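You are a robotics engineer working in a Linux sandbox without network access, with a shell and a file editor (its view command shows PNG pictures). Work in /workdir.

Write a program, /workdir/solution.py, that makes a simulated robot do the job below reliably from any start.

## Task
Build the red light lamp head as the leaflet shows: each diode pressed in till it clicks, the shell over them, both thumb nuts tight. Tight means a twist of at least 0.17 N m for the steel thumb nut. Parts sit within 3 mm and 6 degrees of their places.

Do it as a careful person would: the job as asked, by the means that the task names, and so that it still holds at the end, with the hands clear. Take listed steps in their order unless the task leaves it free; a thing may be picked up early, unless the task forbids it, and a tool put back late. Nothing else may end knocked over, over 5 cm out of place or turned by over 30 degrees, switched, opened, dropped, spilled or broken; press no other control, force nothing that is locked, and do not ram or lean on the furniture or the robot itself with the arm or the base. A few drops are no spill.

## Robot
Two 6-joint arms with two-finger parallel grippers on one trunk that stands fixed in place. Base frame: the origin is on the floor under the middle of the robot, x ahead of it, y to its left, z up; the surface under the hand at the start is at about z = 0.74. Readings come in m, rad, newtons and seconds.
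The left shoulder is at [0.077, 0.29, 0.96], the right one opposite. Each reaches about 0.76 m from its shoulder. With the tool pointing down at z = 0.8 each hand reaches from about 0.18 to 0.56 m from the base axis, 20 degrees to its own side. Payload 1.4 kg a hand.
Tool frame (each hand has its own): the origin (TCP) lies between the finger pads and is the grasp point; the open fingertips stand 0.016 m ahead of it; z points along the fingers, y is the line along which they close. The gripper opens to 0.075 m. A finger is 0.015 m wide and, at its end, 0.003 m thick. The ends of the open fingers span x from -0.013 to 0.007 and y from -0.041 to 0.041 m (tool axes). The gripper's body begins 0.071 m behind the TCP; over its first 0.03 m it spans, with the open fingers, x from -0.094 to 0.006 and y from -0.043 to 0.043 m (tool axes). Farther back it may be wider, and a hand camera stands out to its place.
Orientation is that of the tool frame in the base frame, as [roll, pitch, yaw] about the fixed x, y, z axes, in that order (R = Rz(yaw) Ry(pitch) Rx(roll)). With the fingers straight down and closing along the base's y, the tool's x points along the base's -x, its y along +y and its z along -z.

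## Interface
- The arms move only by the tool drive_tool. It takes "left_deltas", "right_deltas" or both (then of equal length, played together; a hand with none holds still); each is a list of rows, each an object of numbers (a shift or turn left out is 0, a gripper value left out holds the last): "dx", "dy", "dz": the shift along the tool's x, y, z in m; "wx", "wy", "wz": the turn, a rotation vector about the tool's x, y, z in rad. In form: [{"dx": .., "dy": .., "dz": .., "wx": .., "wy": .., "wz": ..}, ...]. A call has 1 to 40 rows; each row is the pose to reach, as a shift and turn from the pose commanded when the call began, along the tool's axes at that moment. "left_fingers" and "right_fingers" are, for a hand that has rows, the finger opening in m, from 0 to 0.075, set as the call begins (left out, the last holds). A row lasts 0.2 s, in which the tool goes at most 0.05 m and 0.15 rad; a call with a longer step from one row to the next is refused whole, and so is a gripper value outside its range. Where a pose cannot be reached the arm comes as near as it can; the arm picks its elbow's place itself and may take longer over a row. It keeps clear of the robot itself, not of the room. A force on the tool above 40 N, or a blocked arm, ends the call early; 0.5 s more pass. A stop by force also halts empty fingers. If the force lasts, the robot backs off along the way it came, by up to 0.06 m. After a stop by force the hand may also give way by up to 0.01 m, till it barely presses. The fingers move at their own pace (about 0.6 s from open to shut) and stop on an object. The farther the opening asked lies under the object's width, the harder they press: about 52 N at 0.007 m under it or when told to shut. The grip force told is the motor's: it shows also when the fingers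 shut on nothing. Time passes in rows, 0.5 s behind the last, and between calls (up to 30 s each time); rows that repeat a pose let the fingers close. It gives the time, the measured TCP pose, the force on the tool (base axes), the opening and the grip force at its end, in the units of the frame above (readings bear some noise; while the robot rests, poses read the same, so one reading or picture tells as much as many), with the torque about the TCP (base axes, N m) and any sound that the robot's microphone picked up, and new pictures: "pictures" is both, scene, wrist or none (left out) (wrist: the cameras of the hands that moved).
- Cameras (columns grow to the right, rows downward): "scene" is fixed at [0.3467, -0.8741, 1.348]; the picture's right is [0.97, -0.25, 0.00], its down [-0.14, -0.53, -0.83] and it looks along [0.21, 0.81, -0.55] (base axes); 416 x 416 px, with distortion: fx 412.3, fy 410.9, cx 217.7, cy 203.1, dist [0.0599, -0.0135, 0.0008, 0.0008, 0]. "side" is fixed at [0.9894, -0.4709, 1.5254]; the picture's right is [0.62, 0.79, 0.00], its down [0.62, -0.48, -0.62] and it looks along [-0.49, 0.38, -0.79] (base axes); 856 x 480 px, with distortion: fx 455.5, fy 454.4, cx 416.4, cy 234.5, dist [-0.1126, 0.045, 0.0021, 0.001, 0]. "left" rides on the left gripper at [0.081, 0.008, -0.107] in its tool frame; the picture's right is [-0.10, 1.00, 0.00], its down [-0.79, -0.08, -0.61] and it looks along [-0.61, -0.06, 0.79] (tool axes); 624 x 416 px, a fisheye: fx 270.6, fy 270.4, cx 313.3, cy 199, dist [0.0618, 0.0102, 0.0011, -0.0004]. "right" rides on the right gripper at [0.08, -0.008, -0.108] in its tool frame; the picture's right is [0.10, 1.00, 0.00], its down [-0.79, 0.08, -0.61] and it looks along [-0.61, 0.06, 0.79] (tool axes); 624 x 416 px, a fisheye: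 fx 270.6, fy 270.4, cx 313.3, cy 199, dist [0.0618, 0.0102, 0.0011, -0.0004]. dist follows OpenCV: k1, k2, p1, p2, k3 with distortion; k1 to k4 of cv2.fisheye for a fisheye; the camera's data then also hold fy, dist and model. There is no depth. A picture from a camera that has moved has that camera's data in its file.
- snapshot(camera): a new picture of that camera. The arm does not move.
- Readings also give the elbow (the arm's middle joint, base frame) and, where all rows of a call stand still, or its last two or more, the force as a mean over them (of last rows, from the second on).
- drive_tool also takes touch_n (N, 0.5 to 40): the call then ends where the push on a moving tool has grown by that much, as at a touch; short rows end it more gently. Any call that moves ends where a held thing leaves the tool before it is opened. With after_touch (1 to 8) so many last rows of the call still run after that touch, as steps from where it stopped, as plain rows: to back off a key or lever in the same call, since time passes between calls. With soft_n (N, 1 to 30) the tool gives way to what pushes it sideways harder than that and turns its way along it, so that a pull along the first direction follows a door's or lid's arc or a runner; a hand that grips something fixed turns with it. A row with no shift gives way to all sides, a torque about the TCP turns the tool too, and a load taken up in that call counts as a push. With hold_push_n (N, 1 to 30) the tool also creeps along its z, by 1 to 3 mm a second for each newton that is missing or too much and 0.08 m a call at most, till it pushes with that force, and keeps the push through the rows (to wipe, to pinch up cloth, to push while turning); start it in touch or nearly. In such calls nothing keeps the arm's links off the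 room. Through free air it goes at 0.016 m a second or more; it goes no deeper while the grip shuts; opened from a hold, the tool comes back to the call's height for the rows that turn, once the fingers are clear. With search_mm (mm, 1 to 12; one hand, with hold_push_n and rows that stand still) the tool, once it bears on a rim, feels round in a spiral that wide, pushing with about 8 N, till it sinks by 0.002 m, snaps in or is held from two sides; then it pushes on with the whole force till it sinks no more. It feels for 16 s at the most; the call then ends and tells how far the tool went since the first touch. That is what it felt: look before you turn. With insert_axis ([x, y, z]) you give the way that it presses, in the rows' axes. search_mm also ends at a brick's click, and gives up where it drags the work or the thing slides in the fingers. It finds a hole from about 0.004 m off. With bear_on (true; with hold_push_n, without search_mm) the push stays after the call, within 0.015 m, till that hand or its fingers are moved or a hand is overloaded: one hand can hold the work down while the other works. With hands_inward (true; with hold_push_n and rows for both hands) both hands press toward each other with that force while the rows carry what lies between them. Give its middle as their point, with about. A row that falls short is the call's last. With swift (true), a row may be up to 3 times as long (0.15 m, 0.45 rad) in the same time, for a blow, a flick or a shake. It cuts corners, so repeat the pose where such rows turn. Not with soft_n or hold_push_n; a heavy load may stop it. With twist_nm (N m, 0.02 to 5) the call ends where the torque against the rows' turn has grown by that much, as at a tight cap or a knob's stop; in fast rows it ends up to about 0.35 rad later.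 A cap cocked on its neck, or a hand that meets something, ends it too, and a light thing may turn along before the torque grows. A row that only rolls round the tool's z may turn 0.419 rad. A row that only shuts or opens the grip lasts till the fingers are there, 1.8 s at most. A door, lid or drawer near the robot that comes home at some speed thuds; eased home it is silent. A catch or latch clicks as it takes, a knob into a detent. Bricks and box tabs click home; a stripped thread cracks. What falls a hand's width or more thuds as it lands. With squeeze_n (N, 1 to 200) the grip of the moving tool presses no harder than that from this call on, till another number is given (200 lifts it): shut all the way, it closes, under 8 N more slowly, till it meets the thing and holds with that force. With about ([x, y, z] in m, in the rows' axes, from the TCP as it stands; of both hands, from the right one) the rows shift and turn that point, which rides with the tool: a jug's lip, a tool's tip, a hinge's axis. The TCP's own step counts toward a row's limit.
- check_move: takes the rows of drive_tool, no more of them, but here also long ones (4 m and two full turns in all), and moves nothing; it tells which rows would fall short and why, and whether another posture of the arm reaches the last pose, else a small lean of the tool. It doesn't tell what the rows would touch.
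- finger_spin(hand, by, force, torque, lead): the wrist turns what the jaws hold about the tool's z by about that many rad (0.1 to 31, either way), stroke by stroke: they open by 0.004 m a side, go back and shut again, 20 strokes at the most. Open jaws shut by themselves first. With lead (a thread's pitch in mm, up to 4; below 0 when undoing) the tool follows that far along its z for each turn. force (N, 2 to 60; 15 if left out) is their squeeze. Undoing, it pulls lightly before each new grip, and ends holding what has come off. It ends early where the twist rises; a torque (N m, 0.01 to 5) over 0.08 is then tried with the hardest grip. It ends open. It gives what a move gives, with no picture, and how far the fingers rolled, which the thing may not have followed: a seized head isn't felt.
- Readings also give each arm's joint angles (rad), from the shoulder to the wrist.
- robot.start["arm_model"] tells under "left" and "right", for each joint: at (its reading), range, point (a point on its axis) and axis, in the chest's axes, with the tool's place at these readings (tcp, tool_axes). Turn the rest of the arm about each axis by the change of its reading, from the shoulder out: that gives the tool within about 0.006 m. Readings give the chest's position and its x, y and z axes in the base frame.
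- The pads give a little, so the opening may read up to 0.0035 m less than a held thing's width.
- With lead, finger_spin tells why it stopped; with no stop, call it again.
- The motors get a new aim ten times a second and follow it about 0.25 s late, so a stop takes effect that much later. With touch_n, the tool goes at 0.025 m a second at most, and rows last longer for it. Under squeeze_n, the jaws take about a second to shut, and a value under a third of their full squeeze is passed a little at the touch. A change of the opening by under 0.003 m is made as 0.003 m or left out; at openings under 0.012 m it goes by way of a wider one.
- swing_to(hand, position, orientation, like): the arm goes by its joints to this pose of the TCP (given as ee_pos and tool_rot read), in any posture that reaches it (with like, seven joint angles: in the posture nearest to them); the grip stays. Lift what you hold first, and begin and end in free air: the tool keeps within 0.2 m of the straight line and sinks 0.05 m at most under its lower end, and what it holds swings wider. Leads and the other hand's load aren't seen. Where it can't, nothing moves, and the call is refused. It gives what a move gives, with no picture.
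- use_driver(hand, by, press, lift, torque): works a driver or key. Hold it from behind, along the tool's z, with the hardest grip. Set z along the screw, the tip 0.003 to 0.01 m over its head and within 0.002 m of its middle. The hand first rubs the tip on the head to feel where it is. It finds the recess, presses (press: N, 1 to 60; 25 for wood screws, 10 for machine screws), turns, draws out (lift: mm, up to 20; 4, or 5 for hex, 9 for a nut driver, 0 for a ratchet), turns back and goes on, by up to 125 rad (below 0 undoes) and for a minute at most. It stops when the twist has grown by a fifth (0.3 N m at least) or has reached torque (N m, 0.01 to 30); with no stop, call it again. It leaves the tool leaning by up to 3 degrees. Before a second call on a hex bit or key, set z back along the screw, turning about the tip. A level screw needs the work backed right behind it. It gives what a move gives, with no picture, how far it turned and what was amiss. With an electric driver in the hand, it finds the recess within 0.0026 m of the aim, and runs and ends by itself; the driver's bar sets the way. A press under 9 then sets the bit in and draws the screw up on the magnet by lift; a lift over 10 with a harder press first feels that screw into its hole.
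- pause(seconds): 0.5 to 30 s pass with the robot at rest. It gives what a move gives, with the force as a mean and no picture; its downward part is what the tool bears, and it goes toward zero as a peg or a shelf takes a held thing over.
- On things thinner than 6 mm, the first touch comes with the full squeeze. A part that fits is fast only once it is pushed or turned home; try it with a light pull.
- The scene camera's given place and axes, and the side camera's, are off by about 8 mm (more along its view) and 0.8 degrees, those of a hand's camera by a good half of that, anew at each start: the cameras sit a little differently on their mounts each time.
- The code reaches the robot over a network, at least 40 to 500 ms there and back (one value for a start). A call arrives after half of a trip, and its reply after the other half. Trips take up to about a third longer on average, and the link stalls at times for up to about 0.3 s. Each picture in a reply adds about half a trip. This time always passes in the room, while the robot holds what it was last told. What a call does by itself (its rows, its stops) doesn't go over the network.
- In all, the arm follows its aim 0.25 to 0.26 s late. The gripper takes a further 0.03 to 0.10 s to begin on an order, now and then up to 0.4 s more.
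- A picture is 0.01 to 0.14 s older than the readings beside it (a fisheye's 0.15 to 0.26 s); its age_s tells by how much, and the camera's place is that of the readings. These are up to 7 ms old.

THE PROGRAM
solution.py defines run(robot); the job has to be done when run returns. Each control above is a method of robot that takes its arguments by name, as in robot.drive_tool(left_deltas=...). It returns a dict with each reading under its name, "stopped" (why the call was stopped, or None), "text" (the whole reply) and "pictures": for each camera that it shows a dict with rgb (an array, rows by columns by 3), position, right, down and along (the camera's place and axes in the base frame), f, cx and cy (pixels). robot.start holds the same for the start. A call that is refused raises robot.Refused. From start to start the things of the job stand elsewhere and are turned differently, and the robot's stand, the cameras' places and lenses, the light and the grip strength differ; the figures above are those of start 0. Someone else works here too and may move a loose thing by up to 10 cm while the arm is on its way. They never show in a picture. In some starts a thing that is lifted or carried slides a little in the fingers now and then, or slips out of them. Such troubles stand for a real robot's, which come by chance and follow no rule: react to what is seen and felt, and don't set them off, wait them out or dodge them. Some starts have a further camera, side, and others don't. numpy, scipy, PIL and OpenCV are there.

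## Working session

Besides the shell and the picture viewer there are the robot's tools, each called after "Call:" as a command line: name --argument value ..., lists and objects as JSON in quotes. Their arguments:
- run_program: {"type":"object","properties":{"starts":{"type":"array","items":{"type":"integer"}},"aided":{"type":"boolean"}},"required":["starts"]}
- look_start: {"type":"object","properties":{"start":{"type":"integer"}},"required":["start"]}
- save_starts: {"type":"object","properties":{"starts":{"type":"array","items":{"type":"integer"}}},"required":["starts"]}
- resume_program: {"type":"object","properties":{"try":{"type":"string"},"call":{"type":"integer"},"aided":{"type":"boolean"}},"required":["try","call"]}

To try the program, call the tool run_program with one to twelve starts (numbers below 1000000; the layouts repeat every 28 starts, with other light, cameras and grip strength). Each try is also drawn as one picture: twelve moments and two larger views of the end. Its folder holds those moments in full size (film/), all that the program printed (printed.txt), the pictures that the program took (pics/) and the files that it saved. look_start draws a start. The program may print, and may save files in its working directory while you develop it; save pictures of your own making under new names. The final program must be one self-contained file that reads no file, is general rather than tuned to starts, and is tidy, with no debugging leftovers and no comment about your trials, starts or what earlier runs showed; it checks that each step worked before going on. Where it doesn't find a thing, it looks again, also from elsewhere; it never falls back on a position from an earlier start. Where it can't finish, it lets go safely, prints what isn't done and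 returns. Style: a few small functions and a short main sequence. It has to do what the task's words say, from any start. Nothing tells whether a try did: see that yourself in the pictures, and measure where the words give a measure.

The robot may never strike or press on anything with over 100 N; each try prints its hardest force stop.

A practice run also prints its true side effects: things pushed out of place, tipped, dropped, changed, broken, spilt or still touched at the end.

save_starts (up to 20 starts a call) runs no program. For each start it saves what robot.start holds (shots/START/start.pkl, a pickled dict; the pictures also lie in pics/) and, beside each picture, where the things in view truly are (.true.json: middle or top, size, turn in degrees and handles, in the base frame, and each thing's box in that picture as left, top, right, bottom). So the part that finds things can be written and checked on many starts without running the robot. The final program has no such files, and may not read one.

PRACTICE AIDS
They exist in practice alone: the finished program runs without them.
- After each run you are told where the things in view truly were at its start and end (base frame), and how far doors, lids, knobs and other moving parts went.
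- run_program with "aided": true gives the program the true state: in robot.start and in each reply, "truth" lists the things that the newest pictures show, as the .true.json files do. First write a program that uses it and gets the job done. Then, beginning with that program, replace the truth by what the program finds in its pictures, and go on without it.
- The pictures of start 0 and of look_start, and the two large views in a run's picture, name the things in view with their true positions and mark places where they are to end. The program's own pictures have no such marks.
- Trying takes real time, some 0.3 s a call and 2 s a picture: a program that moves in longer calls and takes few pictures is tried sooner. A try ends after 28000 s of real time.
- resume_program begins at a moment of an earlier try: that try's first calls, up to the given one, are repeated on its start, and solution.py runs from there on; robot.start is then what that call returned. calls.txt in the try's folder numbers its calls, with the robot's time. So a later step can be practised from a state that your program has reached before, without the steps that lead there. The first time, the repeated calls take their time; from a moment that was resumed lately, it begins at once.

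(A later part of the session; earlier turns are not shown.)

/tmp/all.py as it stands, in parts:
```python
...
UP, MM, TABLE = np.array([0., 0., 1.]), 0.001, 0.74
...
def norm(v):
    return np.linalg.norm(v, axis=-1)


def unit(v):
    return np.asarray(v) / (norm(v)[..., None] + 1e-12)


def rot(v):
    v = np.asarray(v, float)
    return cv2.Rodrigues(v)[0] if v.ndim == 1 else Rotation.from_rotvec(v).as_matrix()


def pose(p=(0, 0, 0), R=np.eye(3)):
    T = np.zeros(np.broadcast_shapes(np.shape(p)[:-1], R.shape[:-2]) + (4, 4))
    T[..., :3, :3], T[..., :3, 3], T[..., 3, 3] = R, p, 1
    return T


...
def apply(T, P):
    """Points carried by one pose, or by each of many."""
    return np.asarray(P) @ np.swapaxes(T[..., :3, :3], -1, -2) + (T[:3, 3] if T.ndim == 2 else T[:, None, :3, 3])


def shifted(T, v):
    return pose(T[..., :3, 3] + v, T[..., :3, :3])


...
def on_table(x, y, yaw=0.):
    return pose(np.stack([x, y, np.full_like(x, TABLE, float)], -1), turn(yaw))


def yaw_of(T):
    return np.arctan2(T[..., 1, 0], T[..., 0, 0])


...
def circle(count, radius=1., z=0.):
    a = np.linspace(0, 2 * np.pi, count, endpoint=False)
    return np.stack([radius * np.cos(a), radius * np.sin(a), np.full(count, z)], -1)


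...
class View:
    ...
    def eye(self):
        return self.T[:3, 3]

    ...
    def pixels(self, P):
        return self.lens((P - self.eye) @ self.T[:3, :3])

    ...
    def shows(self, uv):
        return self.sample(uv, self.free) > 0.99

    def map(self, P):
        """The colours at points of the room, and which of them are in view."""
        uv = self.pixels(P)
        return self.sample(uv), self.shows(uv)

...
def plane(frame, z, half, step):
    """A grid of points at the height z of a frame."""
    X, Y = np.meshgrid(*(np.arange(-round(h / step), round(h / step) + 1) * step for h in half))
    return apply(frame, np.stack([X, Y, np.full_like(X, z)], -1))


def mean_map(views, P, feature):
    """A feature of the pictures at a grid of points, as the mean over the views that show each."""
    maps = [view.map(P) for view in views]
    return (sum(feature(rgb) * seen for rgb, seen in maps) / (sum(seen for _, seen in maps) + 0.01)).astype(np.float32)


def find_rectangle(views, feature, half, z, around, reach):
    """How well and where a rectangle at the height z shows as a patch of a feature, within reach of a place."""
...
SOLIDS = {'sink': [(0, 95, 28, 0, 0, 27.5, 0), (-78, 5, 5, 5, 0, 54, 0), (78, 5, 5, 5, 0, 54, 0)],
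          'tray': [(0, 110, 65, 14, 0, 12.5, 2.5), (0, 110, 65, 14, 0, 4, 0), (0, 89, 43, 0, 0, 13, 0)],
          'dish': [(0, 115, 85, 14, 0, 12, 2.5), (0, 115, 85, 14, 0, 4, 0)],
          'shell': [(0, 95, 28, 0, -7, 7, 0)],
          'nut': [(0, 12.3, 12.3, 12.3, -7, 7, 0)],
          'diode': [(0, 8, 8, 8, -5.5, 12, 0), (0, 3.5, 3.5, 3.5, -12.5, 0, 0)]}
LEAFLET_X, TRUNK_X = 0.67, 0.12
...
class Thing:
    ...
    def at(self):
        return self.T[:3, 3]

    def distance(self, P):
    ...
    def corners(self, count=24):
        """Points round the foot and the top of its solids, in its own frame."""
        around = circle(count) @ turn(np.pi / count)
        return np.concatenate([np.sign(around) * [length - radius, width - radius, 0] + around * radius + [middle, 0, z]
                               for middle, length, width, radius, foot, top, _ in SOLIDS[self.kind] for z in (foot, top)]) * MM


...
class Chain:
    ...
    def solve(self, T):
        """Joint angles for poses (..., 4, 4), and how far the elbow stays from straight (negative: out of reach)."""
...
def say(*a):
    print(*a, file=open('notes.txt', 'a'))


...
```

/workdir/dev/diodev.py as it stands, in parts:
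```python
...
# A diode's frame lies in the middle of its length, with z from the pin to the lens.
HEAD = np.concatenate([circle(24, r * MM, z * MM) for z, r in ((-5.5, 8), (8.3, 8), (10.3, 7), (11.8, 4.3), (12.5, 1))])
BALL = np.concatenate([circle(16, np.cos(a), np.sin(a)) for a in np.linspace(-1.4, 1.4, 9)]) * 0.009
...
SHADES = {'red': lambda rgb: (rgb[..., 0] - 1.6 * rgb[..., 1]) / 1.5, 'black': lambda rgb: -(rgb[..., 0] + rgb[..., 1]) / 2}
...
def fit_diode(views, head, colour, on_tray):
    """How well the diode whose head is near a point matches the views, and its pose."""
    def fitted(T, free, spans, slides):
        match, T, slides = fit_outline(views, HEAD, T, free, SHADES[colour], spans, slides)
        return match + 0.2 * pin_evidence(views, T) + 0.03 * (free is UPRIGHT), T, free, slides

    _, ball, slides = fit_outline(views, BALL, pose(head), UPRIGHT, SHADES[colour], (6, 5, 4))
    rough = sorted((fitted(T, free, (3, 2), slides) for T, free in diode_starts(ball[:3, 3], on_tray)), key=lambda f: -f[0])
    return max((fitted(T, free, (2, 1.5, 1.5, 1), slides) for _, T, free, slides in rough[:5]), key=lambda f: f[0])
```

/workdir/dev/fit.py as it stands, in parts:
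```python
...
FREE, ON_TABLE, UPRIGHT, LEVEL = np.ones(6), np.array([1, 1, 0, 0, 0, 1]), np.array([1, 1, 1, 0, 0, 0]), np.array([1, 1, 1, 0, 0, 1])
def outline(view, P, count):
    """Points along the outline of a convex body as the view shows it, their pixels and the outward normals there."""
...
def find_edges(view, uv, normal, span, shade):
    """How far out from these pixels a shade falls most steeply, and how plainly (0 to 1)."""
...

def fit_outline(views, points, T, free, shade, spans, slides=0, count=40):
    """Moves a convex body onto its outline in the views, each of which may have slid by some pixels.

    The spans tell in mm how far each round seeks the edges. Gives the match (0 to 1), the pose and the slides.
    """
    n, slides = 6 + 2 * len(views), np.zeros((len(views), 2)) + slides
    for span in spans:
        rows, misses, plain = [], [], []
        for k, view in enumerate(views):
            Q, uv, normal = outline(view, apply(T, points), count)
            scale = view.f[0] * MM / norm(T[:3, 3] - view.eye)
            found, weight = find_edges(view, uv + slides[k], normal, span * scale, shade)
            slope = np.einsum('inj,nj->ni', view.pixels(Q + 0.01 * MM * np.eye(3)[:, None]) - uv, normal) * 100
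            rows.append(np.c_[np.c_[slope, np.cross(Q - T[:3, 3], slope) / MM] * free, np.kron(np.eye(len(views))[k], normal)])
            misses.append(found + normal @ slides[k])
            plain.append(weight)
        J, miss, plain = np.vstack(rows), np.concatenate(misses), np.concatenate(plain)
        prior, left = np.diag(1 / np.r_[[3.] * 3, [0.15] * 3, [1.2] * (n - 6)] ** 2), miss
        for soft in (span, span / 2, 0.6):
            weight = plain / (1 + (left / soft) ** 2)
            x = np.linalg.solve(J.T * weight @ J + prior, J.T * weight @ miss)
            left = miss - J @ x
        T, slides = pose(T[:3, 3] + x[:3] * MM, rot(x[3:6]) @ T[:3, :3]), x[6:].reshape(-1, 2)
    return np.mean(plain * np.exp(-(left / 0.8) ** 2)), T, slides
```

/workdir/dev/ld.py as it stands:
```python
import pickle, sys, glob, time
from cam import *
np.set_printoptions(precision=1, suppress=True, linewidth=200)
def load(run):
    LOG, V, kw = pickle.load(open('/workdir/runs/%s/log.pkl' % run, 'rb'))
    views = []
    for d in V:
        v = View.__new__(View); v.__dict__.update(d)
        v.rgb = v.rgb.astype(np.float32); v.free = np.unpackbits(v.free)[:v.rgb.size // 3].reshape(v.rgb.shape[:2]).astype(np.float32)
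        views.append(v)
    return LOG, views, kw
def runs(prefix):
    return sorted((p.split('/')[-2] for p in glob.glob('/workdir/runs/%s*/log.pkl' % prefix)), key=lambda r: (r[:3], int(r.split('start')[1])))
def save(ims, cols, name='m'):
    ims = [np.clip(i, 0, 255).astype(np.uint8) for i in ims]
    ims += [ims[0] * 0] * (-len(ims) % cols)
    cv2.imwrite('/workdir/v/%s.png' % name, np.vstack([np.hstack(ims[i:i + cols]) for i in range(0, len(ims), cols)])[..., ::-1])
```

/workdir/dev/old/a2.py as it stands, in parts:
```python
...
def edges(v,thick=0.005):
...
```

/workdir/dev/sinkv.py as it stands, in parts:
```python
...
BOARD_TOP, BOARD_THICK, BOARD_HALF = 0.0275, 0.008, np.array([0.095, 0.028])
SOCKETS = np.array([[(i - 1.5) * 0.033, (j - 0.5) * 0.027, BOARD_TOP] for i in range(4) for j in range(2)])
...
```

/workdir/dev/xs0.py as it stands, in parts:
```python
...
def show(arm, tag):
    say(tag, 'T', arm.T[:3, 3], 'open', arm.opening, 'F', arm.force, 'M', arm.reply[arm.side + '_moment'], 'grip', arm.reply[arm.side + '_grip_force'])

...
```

```bash
cd /workdir/dev; sed -i 's/((-5.5, 8), (8.3, 8), (10.3, 7), (11.8, 4.3), (12.5, 1))/((-5.4, 7.85), (8.2, 7.85), (10.2, 6.7), (11.8, 4.3), (12.5, 1))/' diodev.py; cat >> diodev.py <<'EOF'


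def disc(radius):
    return cv2.getStructuringElement(cv2.MORPH_ELLIPSE, (2 * radius + 1,) * 2)


def peaks(score, least, apart):
    """Indices of the highest places of a map, best first, none within some cells of a better one."""
    score, found = score.copy(), []
    while score.max() > least and len(found) < 20:
        found.append(np.unravel_index(score.argmax(), score.shape))
        cv2.circle(score, tuple(map(int, found[-1][::-1])), apart, 0, -1)
    return found


def spot_diodes(views, around, reach, things):
    """The places and colours of the dark or red lumps of a diode's size that the views show."""
    scores, reds, planes = [], [], [plane(on_table(*around), z, reach, 2 * MM) for z in (0.008, 0.013, 0.018, 0.022)]
    for P in planes:
        lumps, red, count = 0, 0, 0
        for view in views:
            rgb, seen = view.map(P)
            redness = np.clip((rgb[..., 0] - 1.8 * rgb[..., 1]) / 40, 0, 1)
            dark = cv2.medianBlur(0.5 * redness - np.log(rgb[..., 1] + 10), 3)
            lump = cv2.morphologyEx(dark, cv2.MORPH_OPEN, disc(2)) - cv2.morphologyEx(np.where(seen, dark, -5), cv2.MORPH_OPEN, disc(7))
            weight = cv2.erode(seen.astype(np.float32), disc(3)) * np.clip((0.4 - norm(P - view.eye)) / 0.1, 0, 1) * (unit(view.eye - P)[..., 2] > 0.45)
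            lumps, red, count = lumps + np.clip(lump, 0, 1) * weight, red + redness * weight, count + weight
        scores.append(cv2.GaussianBlur(lumps / (count + 0.2), (0, 0), 1.5))
        reds.append(cv2.GaussianBlur(red / (count + 0.01), (0, 0), 1.5))
    level = np.argmax(scores, 0)
    spots = [(planes[level[k]][k], 'red' if reds[level[k]][k] > 0.3 else 'black', np.max(scores, 0)[k]) for k in peaks(np.max(scores, 0), 0.25, 7)]
    others = [t for t in things if t.kind in ('sink', 'shell', 'nut')]
    return [(p, colour, s) for p, colour, s in spots if 0.2 < p[0] < LEAFLET_X - 0.01 and all(t.distance(p[None]) > 0.005 for t in others)]
EOF
cat > a5.py <<'EOF'
from ld import *
from diodev import *
ims = []
for run in runs('024'):
    LOG, V, kw = load(run)
    W = [v for v in V if v.tag == 'survey diode']
    t0 = time.time()
    spots = spot_diodes(W, (0.46, 0.1), (0.24, 0.28), [Thing('sink', kw['S'])])
    t1 = time.time() - t0
    tr = np.array([t['centre'] for k, t in kw['known'].items() if 'diode' in k]); names = [t['name'][:3] for k, t in kw['known'].items() if 'diode' in k]
    P = plane(on_table(0.46, 0.1), 0.012, (0.24, 0.28), 0.0015)
    im = np.stack([mean_map(W, P, lambda rgb: rgb[..., k]) for k in range(3)], -1).copy()
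    out = []
    for p, col, s in spots:
        d = norm(tr - p); ok = d.min() < 0.018 and names[d.argmin()] == col[:3]
        m = fit_diode([v for v in W if v.map(p + circle(4, 0.012))[1].all() and norm(v.eye - p) < 0.4] or W, p, col, True)[0]
        out.append('%s%.2f/%.2f' % ('' if ok else 'X', s, m))
        cv2.circle(im, tuple(((p - P[0, 0])[:2] / 0.0015).astype(int)), 10, (0, 255, 0) if ok else (255, 0, 255), 1)
    print(run[9:], '%.1f' % t1, ' '.join(out)); ims.append(im)
save(ims, 5)
EOF
python3 a5.py
```

```text
0 0.3 0.87/0.94 0.85/0.86 0.82/1.02 0.81/1.01 0.77/0.85 0.76/0.80 0.69/1.01 0.68/1.02 0.67/0.95 0.51/0.86 0.51/1.00 X0.43/0.42 X0.41/0.37 0.41/0.61 X0.36/0.27 X0.36/0.28 0.33/0.32 X0.32/0.29
1 0.2 0.92/1.02 0.88/0.92 0.85/0.98 0.82/0.91 0.81/1.03 0.70/1.02 0.62/1.02 0.62/0.92 0.56/0.81 0.46/0.63 0.42/0.92 X0.40/0.98 X0.37/0.39 0.36/0.94 X0.32/0.16
2 0.2 0.91/0.97 0.89/0.99 0.88/0.81 0.87/1.00 0.84/0.96 0.74/0.95 0.64/0.81 0.62/0.80 0.49/0.81 X0.45/0.28 X0.42/0.19 X0.41/0.19 0.40/0.75 X0.40/0.49 X0.39/0.28 X0.37/0.36 X0.36/0.18 X0.36/0.20 X0.35/0.20
3 0.2 0.92/0.95 0.85/0.98 0.84/0.99 0.83/0.92 0.82/0.98 X0.81/0.88 0.72/0.95 0.62/0.87 0.57/0.96 0.57/0.55 0.51/0.92 X0.44/0.22 X0.43/0.27 X0.41/0.19
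4 0.2 0.89/0.98 0.89/0.75 0.89/0.94 0.88/0.96 0.83/0.96 0.82/0.94 0.82/0.74 X0.79/0.95 0.77/0.98 0.74/0.74 0.73/0.74 0.71/0.99 X0.68/0.92 0.49/0.61 X0.46/0.40 X0.43/0.94 X0.36/0.20 X0.35/0.33 X0.35/0.67
6 0.2 0.90/0.96 0.88/0.95 0.82/0.96 0.80/1.02 0.78/0.90 0.65/0.86 0.64/0.81 0.64/0.96 X0.59/0.96 0.57/1.01 0.39/0.95 0.38/1.02 0.37/0.87 X0.32/0.95 0.31/0.40 0.29/0.69
8 0.2 0.85/0.74 0.83/0.98 0.81/0.89 0.81/1.02 0.80/0.94 0.79/0.87 X0.75/0.94 0.67/0.89 X0.64/0.97 X0.63/0.98 X0.51/1.01 0.48/0.35
12 0.2 0.83/1.00 0.82/0.98 0.79/0.96 0.76/0.93 0.76/1.01 0.69/1.01 X0.64/0.99 0.60/0.93 X0.59/0.97 0.56/0.93 X0.55/0.95 0.50/0.98
16 0.2 0.92/0.86 0.89/1.02 0.82/0.99 0.81/1.02 0.77/0.80 0.77/1.02 0.66/0.84 X0.59/0.97 0.58/0.78 X0.53/1.02 X0.51/0.29 X0.48/0.63 0.47/0.82 X0.38/0.35 0.37/0.35 X0.32/0.36
```

View /workdir/v/m.png

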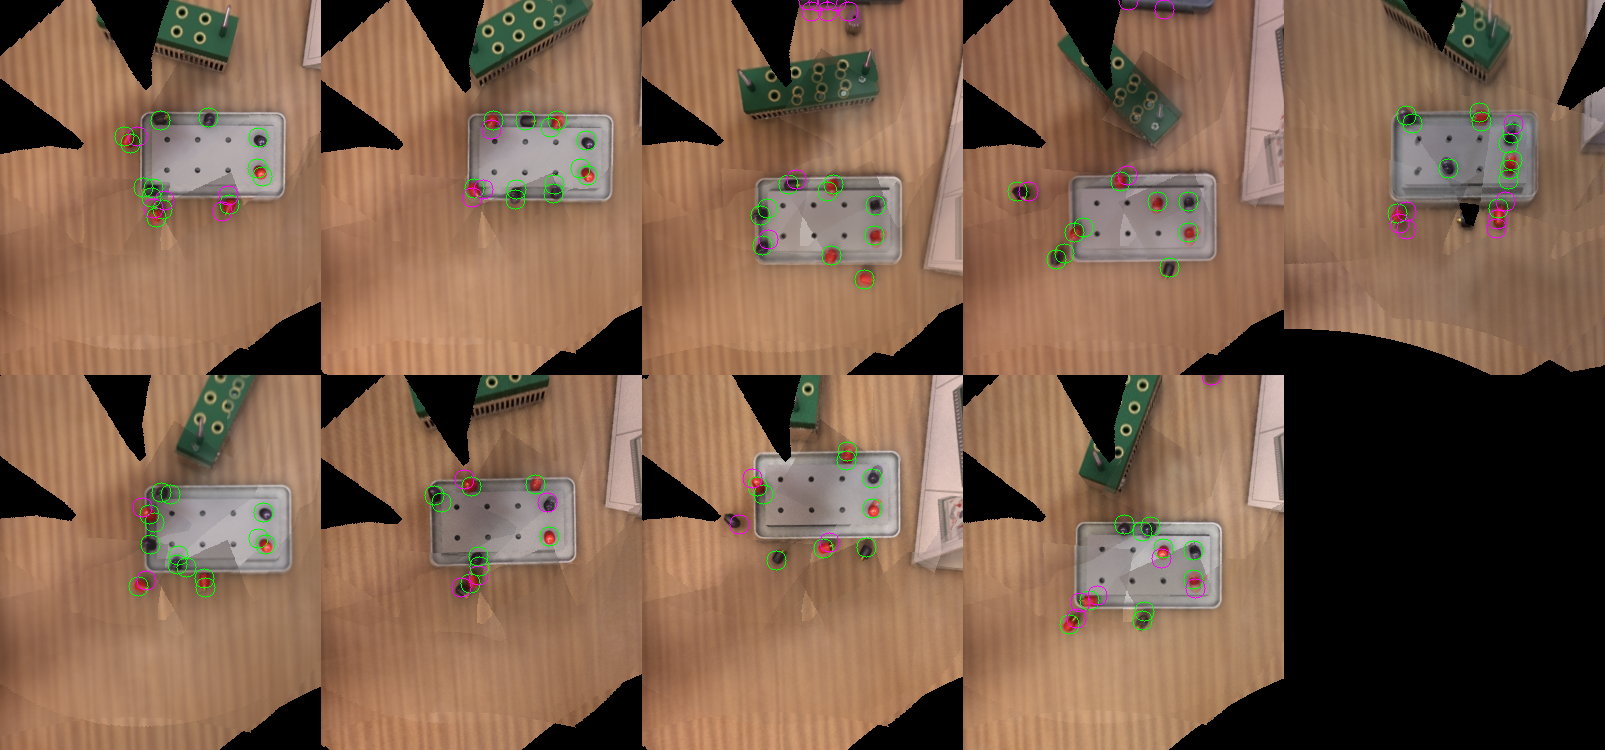

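```bash
cd /workdir/dev; cat > partsv.py <<'EOF'
from diodev import *

# ---------------------------------------------------------------- the trays, the shell and the nuts in pictures

SHELL_HALF, NUT_HALF, NUT_RADIUS, FLOOR = 0.007, 0.007, 0.0123, 0.004


def grey(rgb):
    return rgb[..., 2] - 0.75 * rgb[..., 0]


def find_tray(views, kind, around):
    """The grey tray of the diodes or the blue one of the shell, or None."""
    tray = Thing(kind, None)
    half = np.array(SOLIDS[kind][0][1:3]) * MM
    score, T = find_rectangle(views, lambda rgb: np.clip(grey(rgb) / (rgb[..., 0] + 20) * 8 + 0.2, 0, 1), half, 0.01, around, (0.03, 0.1))
    match, tray.T, _ = fit_outline(views, tray.corners(), T, ON_TABLE, grey, (7, 5, 3, 2), count=80)
    say(kind, score, match)  #dbg
    return tray if score > 0.4 else None


def white(rgb):
    return rgb[..., 0] * 0.3 + rgb[..., 2] * 0.7


def fit_shell(views, T, free=LEVEL):
    return fit_outline(views, Thing('shell', T).corners(4), T, free, white, (7, 5, 3, 2, 1.5), count=100)[:2]


def find_shell(views, around):
    def bright(rgb):
        return np.clip((rgb.min(-1) / np.percentile(rgb.min(-1), 98.5) - 0.6) * 5, 0, 1)

    score, T = find_rectangle(views, bright, BOARD_HALF, FLOOR + 2 * SHELL_HALF, around, (0.03, 0.1))
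    match, T = fit_shell(views, shifted(T, UP * (FLOOR + SHELL_HALF)))
    say('shell', score, match)  #dbg
    return Thing('shell', T) if score > 0.3 else None
EOF
cat > a6.py <<'EOF'
from ld import *
import partsv; partsv.say = lambda *a: print(a[0], np.round(a[1:], 2).tolist(), end=' ')
from partsv import *
ims = []; nuts = []
def draw(v, things):
    im = v.rgb.copy()
    for t in things:
        for q in outline(v, apply(t.T, t.corners()), 120)[1]: cv2.circle(im, tuple(q.round().astype(int)), 0, (255, 255, 0), -1)
        if t.kind == 'tray':
            for q in v.pixels(apply(t.T, [[x * .001, y * .001, .013] for x, y in [(89, 43), (-89, 43), (89, -43), (-89, -43)] + [(a, b) for a in (-69, -23, 23, 69) for b in (-23, 23)]])): cv2.circle(im, tuple(q.round().astype(int)), 1, (0, 255, 0), -1)
    return im[:260, 90:540]
for run in runs('024'):
    LOG, V, kw = load(run)
    tr = {t['name']: t for v in V for t in v.truth}
    off = kw['S'][:3, 3] - [*tr['lamp heat sink']['centre'][:2], TABLE]
    W = [v for v in V if v.tag == 'survey diode']; N = [v for v in V if v.tag == 'survey nut']
    tray, dish = find_tray(W, 'tray', (0.51, 0.1)), find_tray(N, 'dish', (0.51, -0.35))
    shell = find_shell(N, dish.at[:2])
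    print(run[9:], [(((t.at - off - tr[n]['centre']) * 1e3).round(1).tolist(), round((np.degrees(yaw_of(t.T)) - tr[n]['yaw'] + 45) % 90 - 45, 1).item()) for t, n in ((tray, 'diode tray'), (dish, 'shell tray'), (shell, 'lamp shell'))])
    k = [k for k, t in kw['known'].items() if 'shell' in t['name']][0]
    ims += [draw([v for v in V if v.tag == 'close diode 3'][0], [tray]), draw([v for v in V if v.tag == k][0], [dish, shell])]
    for k, t in kw['known'].items():
        if 'nut' in t['name']:
            for v in [v for v in V if v.tag == k]: nuts.append(cv2.resize(cv2.getRectSubPix(v.rgb, (70, 70), tuple(map(float, v.pixels(t['centre'] + off)))), None, fx=1.8, fy=1.8, interpolation=cv2.INTER_CUBIC))
save(ims[:8], 4); save(nuts[:45], 15, 'n')
EOF
python3 a6.py; cd ..; python3 - <<'EOF'
import cv2, numpy as np
a, b = cv2.imread('v/m.png'), cv2.imread('v/n.png')
cv2.imwrite('v/m.png', np.vstack([a, cv2.resize(b, (a.shape[1], b.shape[0] * a.shape[1] // b.shape[1]))]))
EOF
```

```text
tray [0.93, 0.12] dish [0.92, 0.28] shell [0.68, 0.41] 0 [([-1.4, 0.8, -6.0], 0.5), ([1.2, -1.0, -6.0], 0.2), ([2.2, 0.9, 0.8], 0.3)]
tray [0.89, 0.14] dish [0.88, 0.24] shell [0.76, 0.5] 1 [([-2.4, -0.0, -6.0], 0.3), ([4.3, -0.4, -6.0], 0.1), ([7.5, -0.1, -3.6], 0.1)]
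tray [0.82, 0.22] dish [0.92, 0.26] shell [0.65, 0.32] 2 [([1.5, 0.9, -6.0], -0.3), ([-0.2, -0.5, -6.0], -0.3), ([0.3, 3.4, 0.5], -0.5)]
tray [0.88, 0.2] dish [0.92, 0.26] shell [0.65, 0.45] 3 [([2.1, 0.4, -6.0], -0.6), ([-2.8, -1.2, -6.0], -0.7), ([0.6, 4.0, -9.1], -0.8)]
tray [0.89, 0.19] dish [0.93, 0.24] shell [0.75, 0.54] 4 [([0.7, -1.7, -6.0], 0.0), ([2.5, -2.2, -6.0], -0.0), ([2.1, -1.0, 0.9], 0.1)]
tray [0.92, 0.17] dish [0.92, 0.23] shell [0.68, 0.41] 6 [([1.2, 0.4, -6.0], -0.4), ([-0.9, -0.0, -6.0], -0.3), ([-0.7, 0.8, -1.6], -0.3)]
tray [0.86, 0.14] dish [0.92, 0.35] shell [0.73, 0.51] 8 [([3.2, 0.1, -6.0], -0.9), ([-3.9, -1.9, -6.0], -1.1), ([-3.5, -1.1, -0.2], -1.1)]
tray [0.84, 0.11] dish [0.93, 0.27] shell [0.75, 0.38] 12 [([2.1, 0.3, -6.0], -0.3), ([-2.2, -2.5, -6.0], 0.1), ([-1.4, -1.1, -1.1], 0.0)]
tray [0.92, 0.19] dish [0.91, 0.28] shell [0.76, 0.41] 16 [([-1.2, 1.5, -6.0], 0.1), ([0.3, -0.6, -6.0], 0.2), ([1.0, 0.7, -0.5], 0.2)]
```

View /workdir/v/m.png

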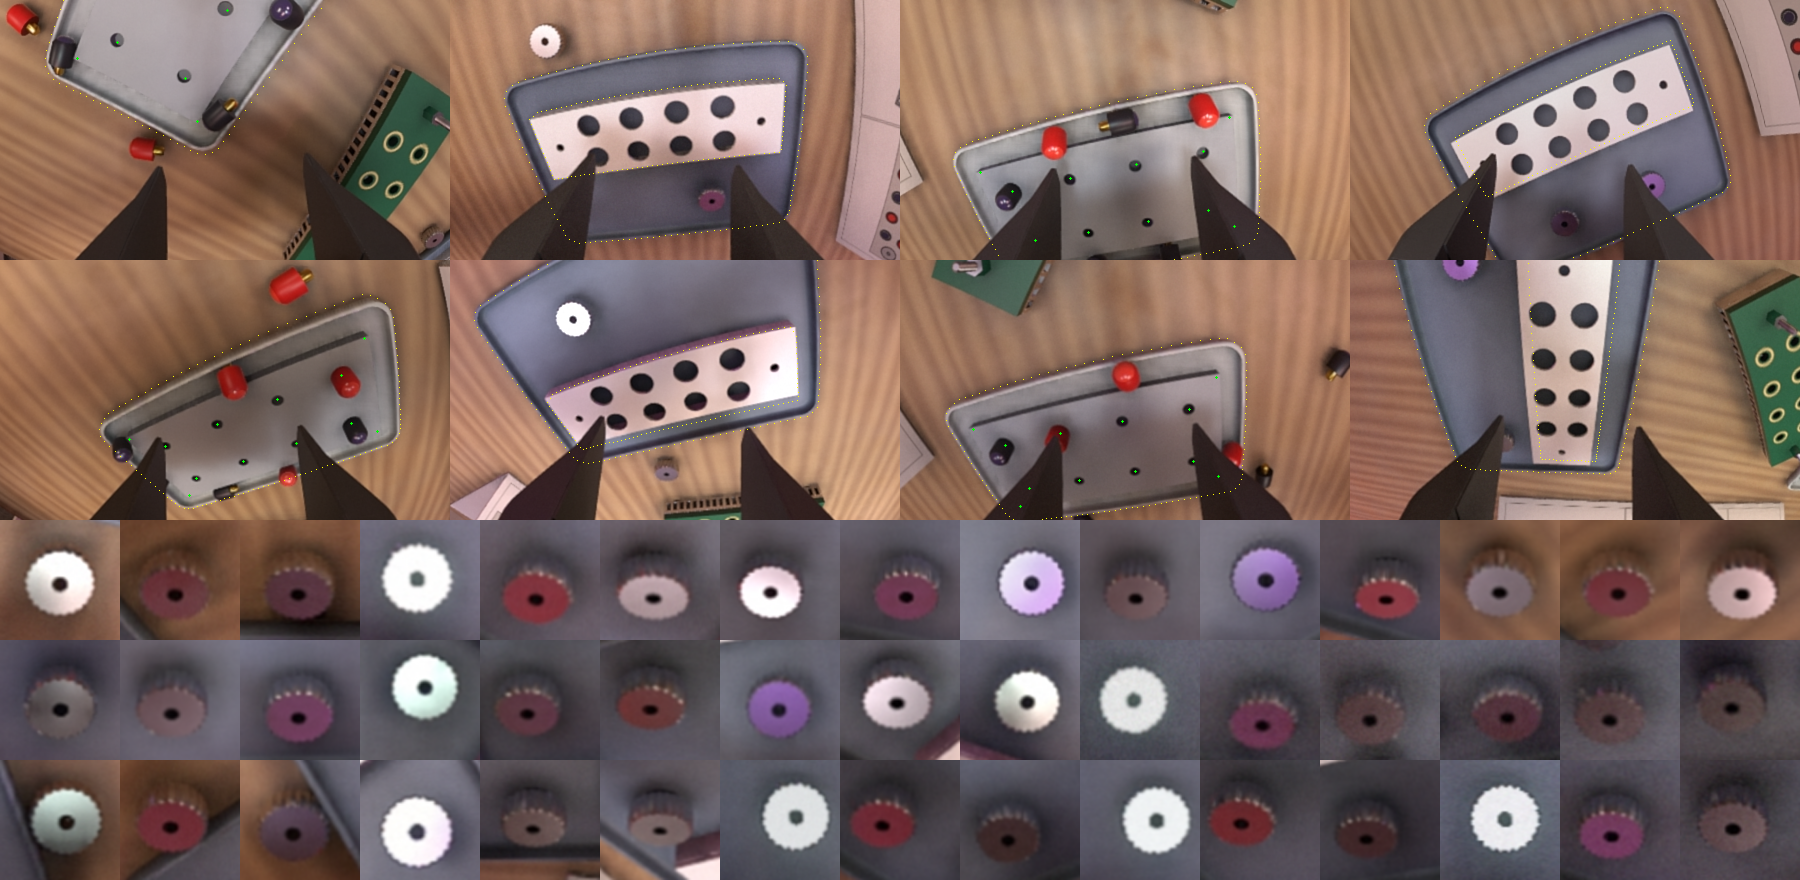

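```bash
cd /workdir/dev; python3 - <<'EOF'
s = open('fit.py').read()
s = s[:s.index('def fit_outline')] + '''def fit_outline(views, parts, T, free, spans, slides=0):
    """Moves a thing onto its outlines in the views, each of which may have slid by some pixels.

    Each part is a convex body: its points, the shade that is high inside it, and how many edge points to seek.
    The spans tell in mm how far each round seeks the edges. Gives the match (0 to 1), the pose and the slides.
    """
    slides = np.zeros((len(views), 2)) + slides
    prior = np.diag(1 / np.r_[[3.] * 3, [0.15] * 3, [1.2] * slides.size] ** 2)
    for span in spans:
        rows = []
        for k, view in enumerate(views):
            for points, shade, count in parts:
                Q, uv, normal = outline(view, apply(T, points), count)
                found, plain = find_edges(view, uv + slides[k], normal, span * MM * view.f[0] / norm(Q.mean(0) - view.eye), shade)
                slope = np.einsum('inj,nj->ni', view.pixels(Q + 0.01 * MM * np.eye(3)[:, None]) - uv, normal) * 100
                rows.append(np.c_[found + normal @ slides[k], plain, view.shows(uv), np.c_[slope, np.cross(Q - T[:3, 3], slope) / MM] * free,
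                                  np.kron(np.eye(len(views))[k], normal)])
        rows = np.vstack(rows)
        miss, plain, seen, J, left = *rows.T[:3], rows[:, 3:], rows[:, 0]
        for soft in (span, span / 2, 0.6):
            weight = plain / (1 + (left / soft) ** 2)
            x = np.linalg.solve(J.T * weight @ J + prior, J.T * weight @ miss)
            left = miss - J @ x
        T, slides = pose(T[:3, 3] + x[:3] * MM, rot(x[3:6]) @ T[:3, :3]), x[6:].reshape(-1, 2)
    return plain @ np.exp(-(left / 0.8) ** 2) / max(seen.sum(), 0.7 * len(seen) / len(views)), T, slides
'''
open('fit.py', 'w').write(s)
s = open('diodev.py').read()
s = s.replace("fit_outline(views, HEAD, T, free, SHADES[colour], spans, slides)", "fit_outline(views, [(HEAD, SHADES[colour], 40)], T, free, spans, slides)")
s = s.replace("fit_outline(views, BALL, pose(head), UPRIGHT, SHADES[colour], (6, 5, 4))", "fit_outline(views, [(BALL, SHADES[colour], 40)], pose(head), UPRIGHT, (6, 5, 4))")
open('diodev.py', 'w').write(s)
EOF
cat > partsv.py <<'EOF'
from diodev import *

# ---------------------------------------------------------------- the trays, the shell and the nuts in pictures

SHELL_HALF, NUT_HALF, NUT_RADIUS, FLOOR = 0.007, 0.007, 0.0123, 0.004
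STUDS = np.array([[-0.078, 0, 0.054], [0.078, 0, 0.054]])
HOLDER = np.array([(x, y, 13) for x in (-69, -23, 23, 69) for y in (-23, 23)]) * MM


def grey(rgb):
    return rgb[..., 2] - 0.75 * rgb[..., 0]


def bright(rgb):
    return rgb.mean(-1)


def dark(rgb):
    return -rgb.mean(-1)


def holes(middles, radius):
    return [(middle + circle(16, radius), dark, 10) for middle in middles]


def top_edge(kind, shade):
    return Thing(kind, None).corners()[24:48], shade, 80


def find_tray(views, kind, around):
    """The grey tray of the diodes or the blue one of the shell, or None."""
    patch = lambda rgb: np.clip(grey(rgb) / (rgb[..., 0] + 20) * 8 + 0.2, 0, 1)
    score, T = find_rectangle(views, patch, np.array(SOLIDS[kind][0][1:3]) * MM, 0.01, around, (0.03, 0.1))
    parts = [top_edge(kind, bright)] + holes(HOLDER, 0.004) if kind == 'tray' else [top_edge(kind, lambda rgb: 2 * grey(rgb))]
    match, T, _ = fit_outline(views, parts, T, ON_TABLE, (6, 4, 3, 2))
    say(kind, score, match)  #dbg
    return Thing(kind, T) if score > 0.4 else None


def fit_shell(views, T, free=LEVEL, spans=(6, 4, 3, 2, 1.5)):
    parts = [top_edge('shell', bright)] + holes(SOCKETS * [1, 1, 0] + UP * SHELL_HALF, 0.0092) + holes(STUDS * [1, 1, 0] + UP * SHELL_HALF, 0.0034)
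    return fit_outline(views, parts, T, free, spans)[:2]


def find_shell(views, around):
    white = lambda rgb: np.clip((rgb.min(-1) / (np.percentile(rgb.min(-1), 98.5) + 1) - 0.6) * 5, 0, 1)
    T = find_rectangle(views, white, BOARD_HALF, FLOOR + 2 * SHELL_HALF, around, (0.05, 0.1))[1]
    match, T = fit_shell(views, shifted(T, UP * (FLOOR + SHELL_HALF)))
    say('shell', match)  #dbg
    return Thing('shell', T) if match > 0.4 else None


def fit_nut(views, T, free=UPRIGHT):
    return fit_outline(views, [(circle(16, 0.0027, NUT_HALF), dark, 16)], T, free, (3, 2, 1.5, 1))[:2]


def find_nuts(views, around, reach, things):
    """The nuts that the views show, each by the dark hole in its even top."""
    planes, scores = [plane(on_table(*around), z + 2 * NUT_HALF, reach, MM) for z in (0, FLOOR)], []
    for P in planes:
        dots, count = 0, 0
        for view in views:
            rgb, seen = view.map(P)
            light = cv2.GaussianBlur(np.log(bright(rgb) + 15), (0, 0), 1)
            ring = cv2.circle(np.zeros((15, 15), np.uint8), (7, 7), 7, 1)
            weight = cv2.erode(seen.astype(np.float32), disc(8)) * np.clip((0.38 - norm(P - view.eye)) / 0.1, 0, 1) * (unit(view.eye - P)[..., 2] > 0.5)
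            dots, count = dots + cv2.dilate(np.clip(cv2.erode(light, ring) - light, 0, 0.6), disc(1)) * weight, count + weight
        scores.append(cv2.GaussianBlur(dots / (count + 0.2), (0, 0), 1))
    nuts, others = [], [t for t in things if t.kind in ('sink', 'shell', 'tray')]
    for k in peaks(np.max(scores, 0), 0.15, 20):
        p = planes[np.argmax(scores, 0)[k]][k] - UP * NUT_HALF
        if p[0] < LEAFLET_X - 0.015 and all(t.distance(p[None]) > 0.009 for t in others):
            match, T = fit_nut([view for view in views if view.map(p + circle(4, 0.006, NUT_HALF))[1].all()] or views, pose(p))
            say('nut', np.max(scores, 0)[k], match)  #dbg
            nuts += [Thing('nut', T)] * int(match > 0.45)
    return nuts
EOF
python3 - <<'EOF'
s = open('a6.py').read()
s = s.replace("    k = [k for", "    ns = find_nuts(N, (0.5, -0.3), (0.2, 0.22), [shell, tray, Thing('sink', kw['S'])]); nt = np.array([t['centre'] for t in kw['known'].values() if 'nut' in t['name']])\n    print('   ', [((n.at - off - nt[norm(nt - n.at).argmin()]) * 1e3).round(1).tolist() for n in ns])\n    k = [k for")
s = s.replace("apply(t.T, t.corners())", "apply(t.T, t.corners()[24:48])").replace("(t.at - off - tr[n]['centre']) * 1e3)", "(t.at - off - tr[n]['centre'])[:2 + (t is shell)] * 1e3)")
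open('a6.py', 'w').write(s)
EOF
python3 a6.py
```

```text
tray [0.93, 0.5] dish [0.92, 0.85] shell [0.78] 0 [([-1.7, 2.0], 0.2), ([-0.1, -0.4], 0.3), ([0.2, -0.0, 0.5], 0.3)]
nut [0.54, 0.9] nut [0.53, 0.87]     [[0.0, -0.1, -0.0], [1.6, -0.4, -0.5]]
tray [0.89, 0.59] dish [0.88, 0.88] shell [0.82] 1 [([-2.4, 1.4], 0.3), ([2.2, -0.5], 0.1), ([2.5, -0.6, -0.9], 0.1)]
nut [0.53, 0.95] nut [0.5, 0.96]     [[5.7, -1.0, -5.6], [7.4, 0.3, -4.6]]
tray [0.82, 0.59] dish [0.92, 0.91] shell [0.8] 2 [([1.4, 1.6], -0.2), ([-0.1, -1.2], -0.2), ([-0.4, -1.1, 0.4], -0.2)]
nut [0.52, 0.78] nut [0.49, 0.79]     [[0.1, -1.2, -0.7], [-0.2, 0.5, -1.9]]
tray [0.88, 0.6] dish [0.92, 0.87] shell [0.81] 3 [([1.5, 0.5], -0.6), ([-2.9, -1.9], -0.7), ([-2.9, -2.0, -1.2], -0.8)]
nut [0.54, 0.9] nut [0.54, 0.96]     [[-1.1, -2.8, -1.0], [-3.5, -1.3, -1.3]]
tray [0.89, 0.47] dish [0.93, 0.83] shell [0.76] 4 [([0.3, -0.7], -0.1), ([2.7, -1.4], 0.0), ([2.1, -1.2, 0.6], 0.1)]
nut [0.53, 0.91] nut [0.53, 0.91]     [[2.2, -2.8, -3.3], [2.6, -2.3, -3.4]]
tray [0.92, 0.6] dish [0.92, 0.78] shell [0.8] 6 [([1.0, 1.6], -0.4), ([-2.2, -0.1], -0.3), ([-2.1, -0.4, -1.2], -0.3)]
nut [0.53, 0.93] nut [0.52, 0.93]     [[-2.4, -0.2, -1.4], [-2.6, 0.9, -2.2]]
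tray [0.86, 0.61] dish [0.92, 0.91] shell [0.84] 8 [([3.0, 1.4], -1.0), ([-3.8, -1.0], -1.1), ([-3.8, -1.4, -0.0], -1.1)]
nut [0.54, 0.95] nut [0.54, 0.93] nut [0.18, 0.61]     [[-4.8, -2.1, -1.5], [-5.3, -1.1, -1.6], [-37.3, 242.7, 0.5]]
tray [0.84, 0.67] dish [0.93, 0.88] shell [0.87] 12 [([2.1, 1.6], -0.6), ([-2.4, -1.1], 0.0), ([-1.9, -0.9, 0.5], 0.0)]
nut [0.55, 0.98] nut [0.54, 0.98]     [[-0.2, -2.2, 0.6], [-2.1, -0.4, -0.7]]
tray [0.92, 0.67] dish [0.91, 0.8] shell [0.83] 16 [([-1.6, 1.9], 0.1), ([0.2, -1.1], 0.3), ([-0.1, -0.8, 1.4], 0.2)]
nut [0.52, 0.98] nut [0.51, 0.94]     [[0.4, -0.7, 1.4], [2.5, 0.6, -0.1]]
```

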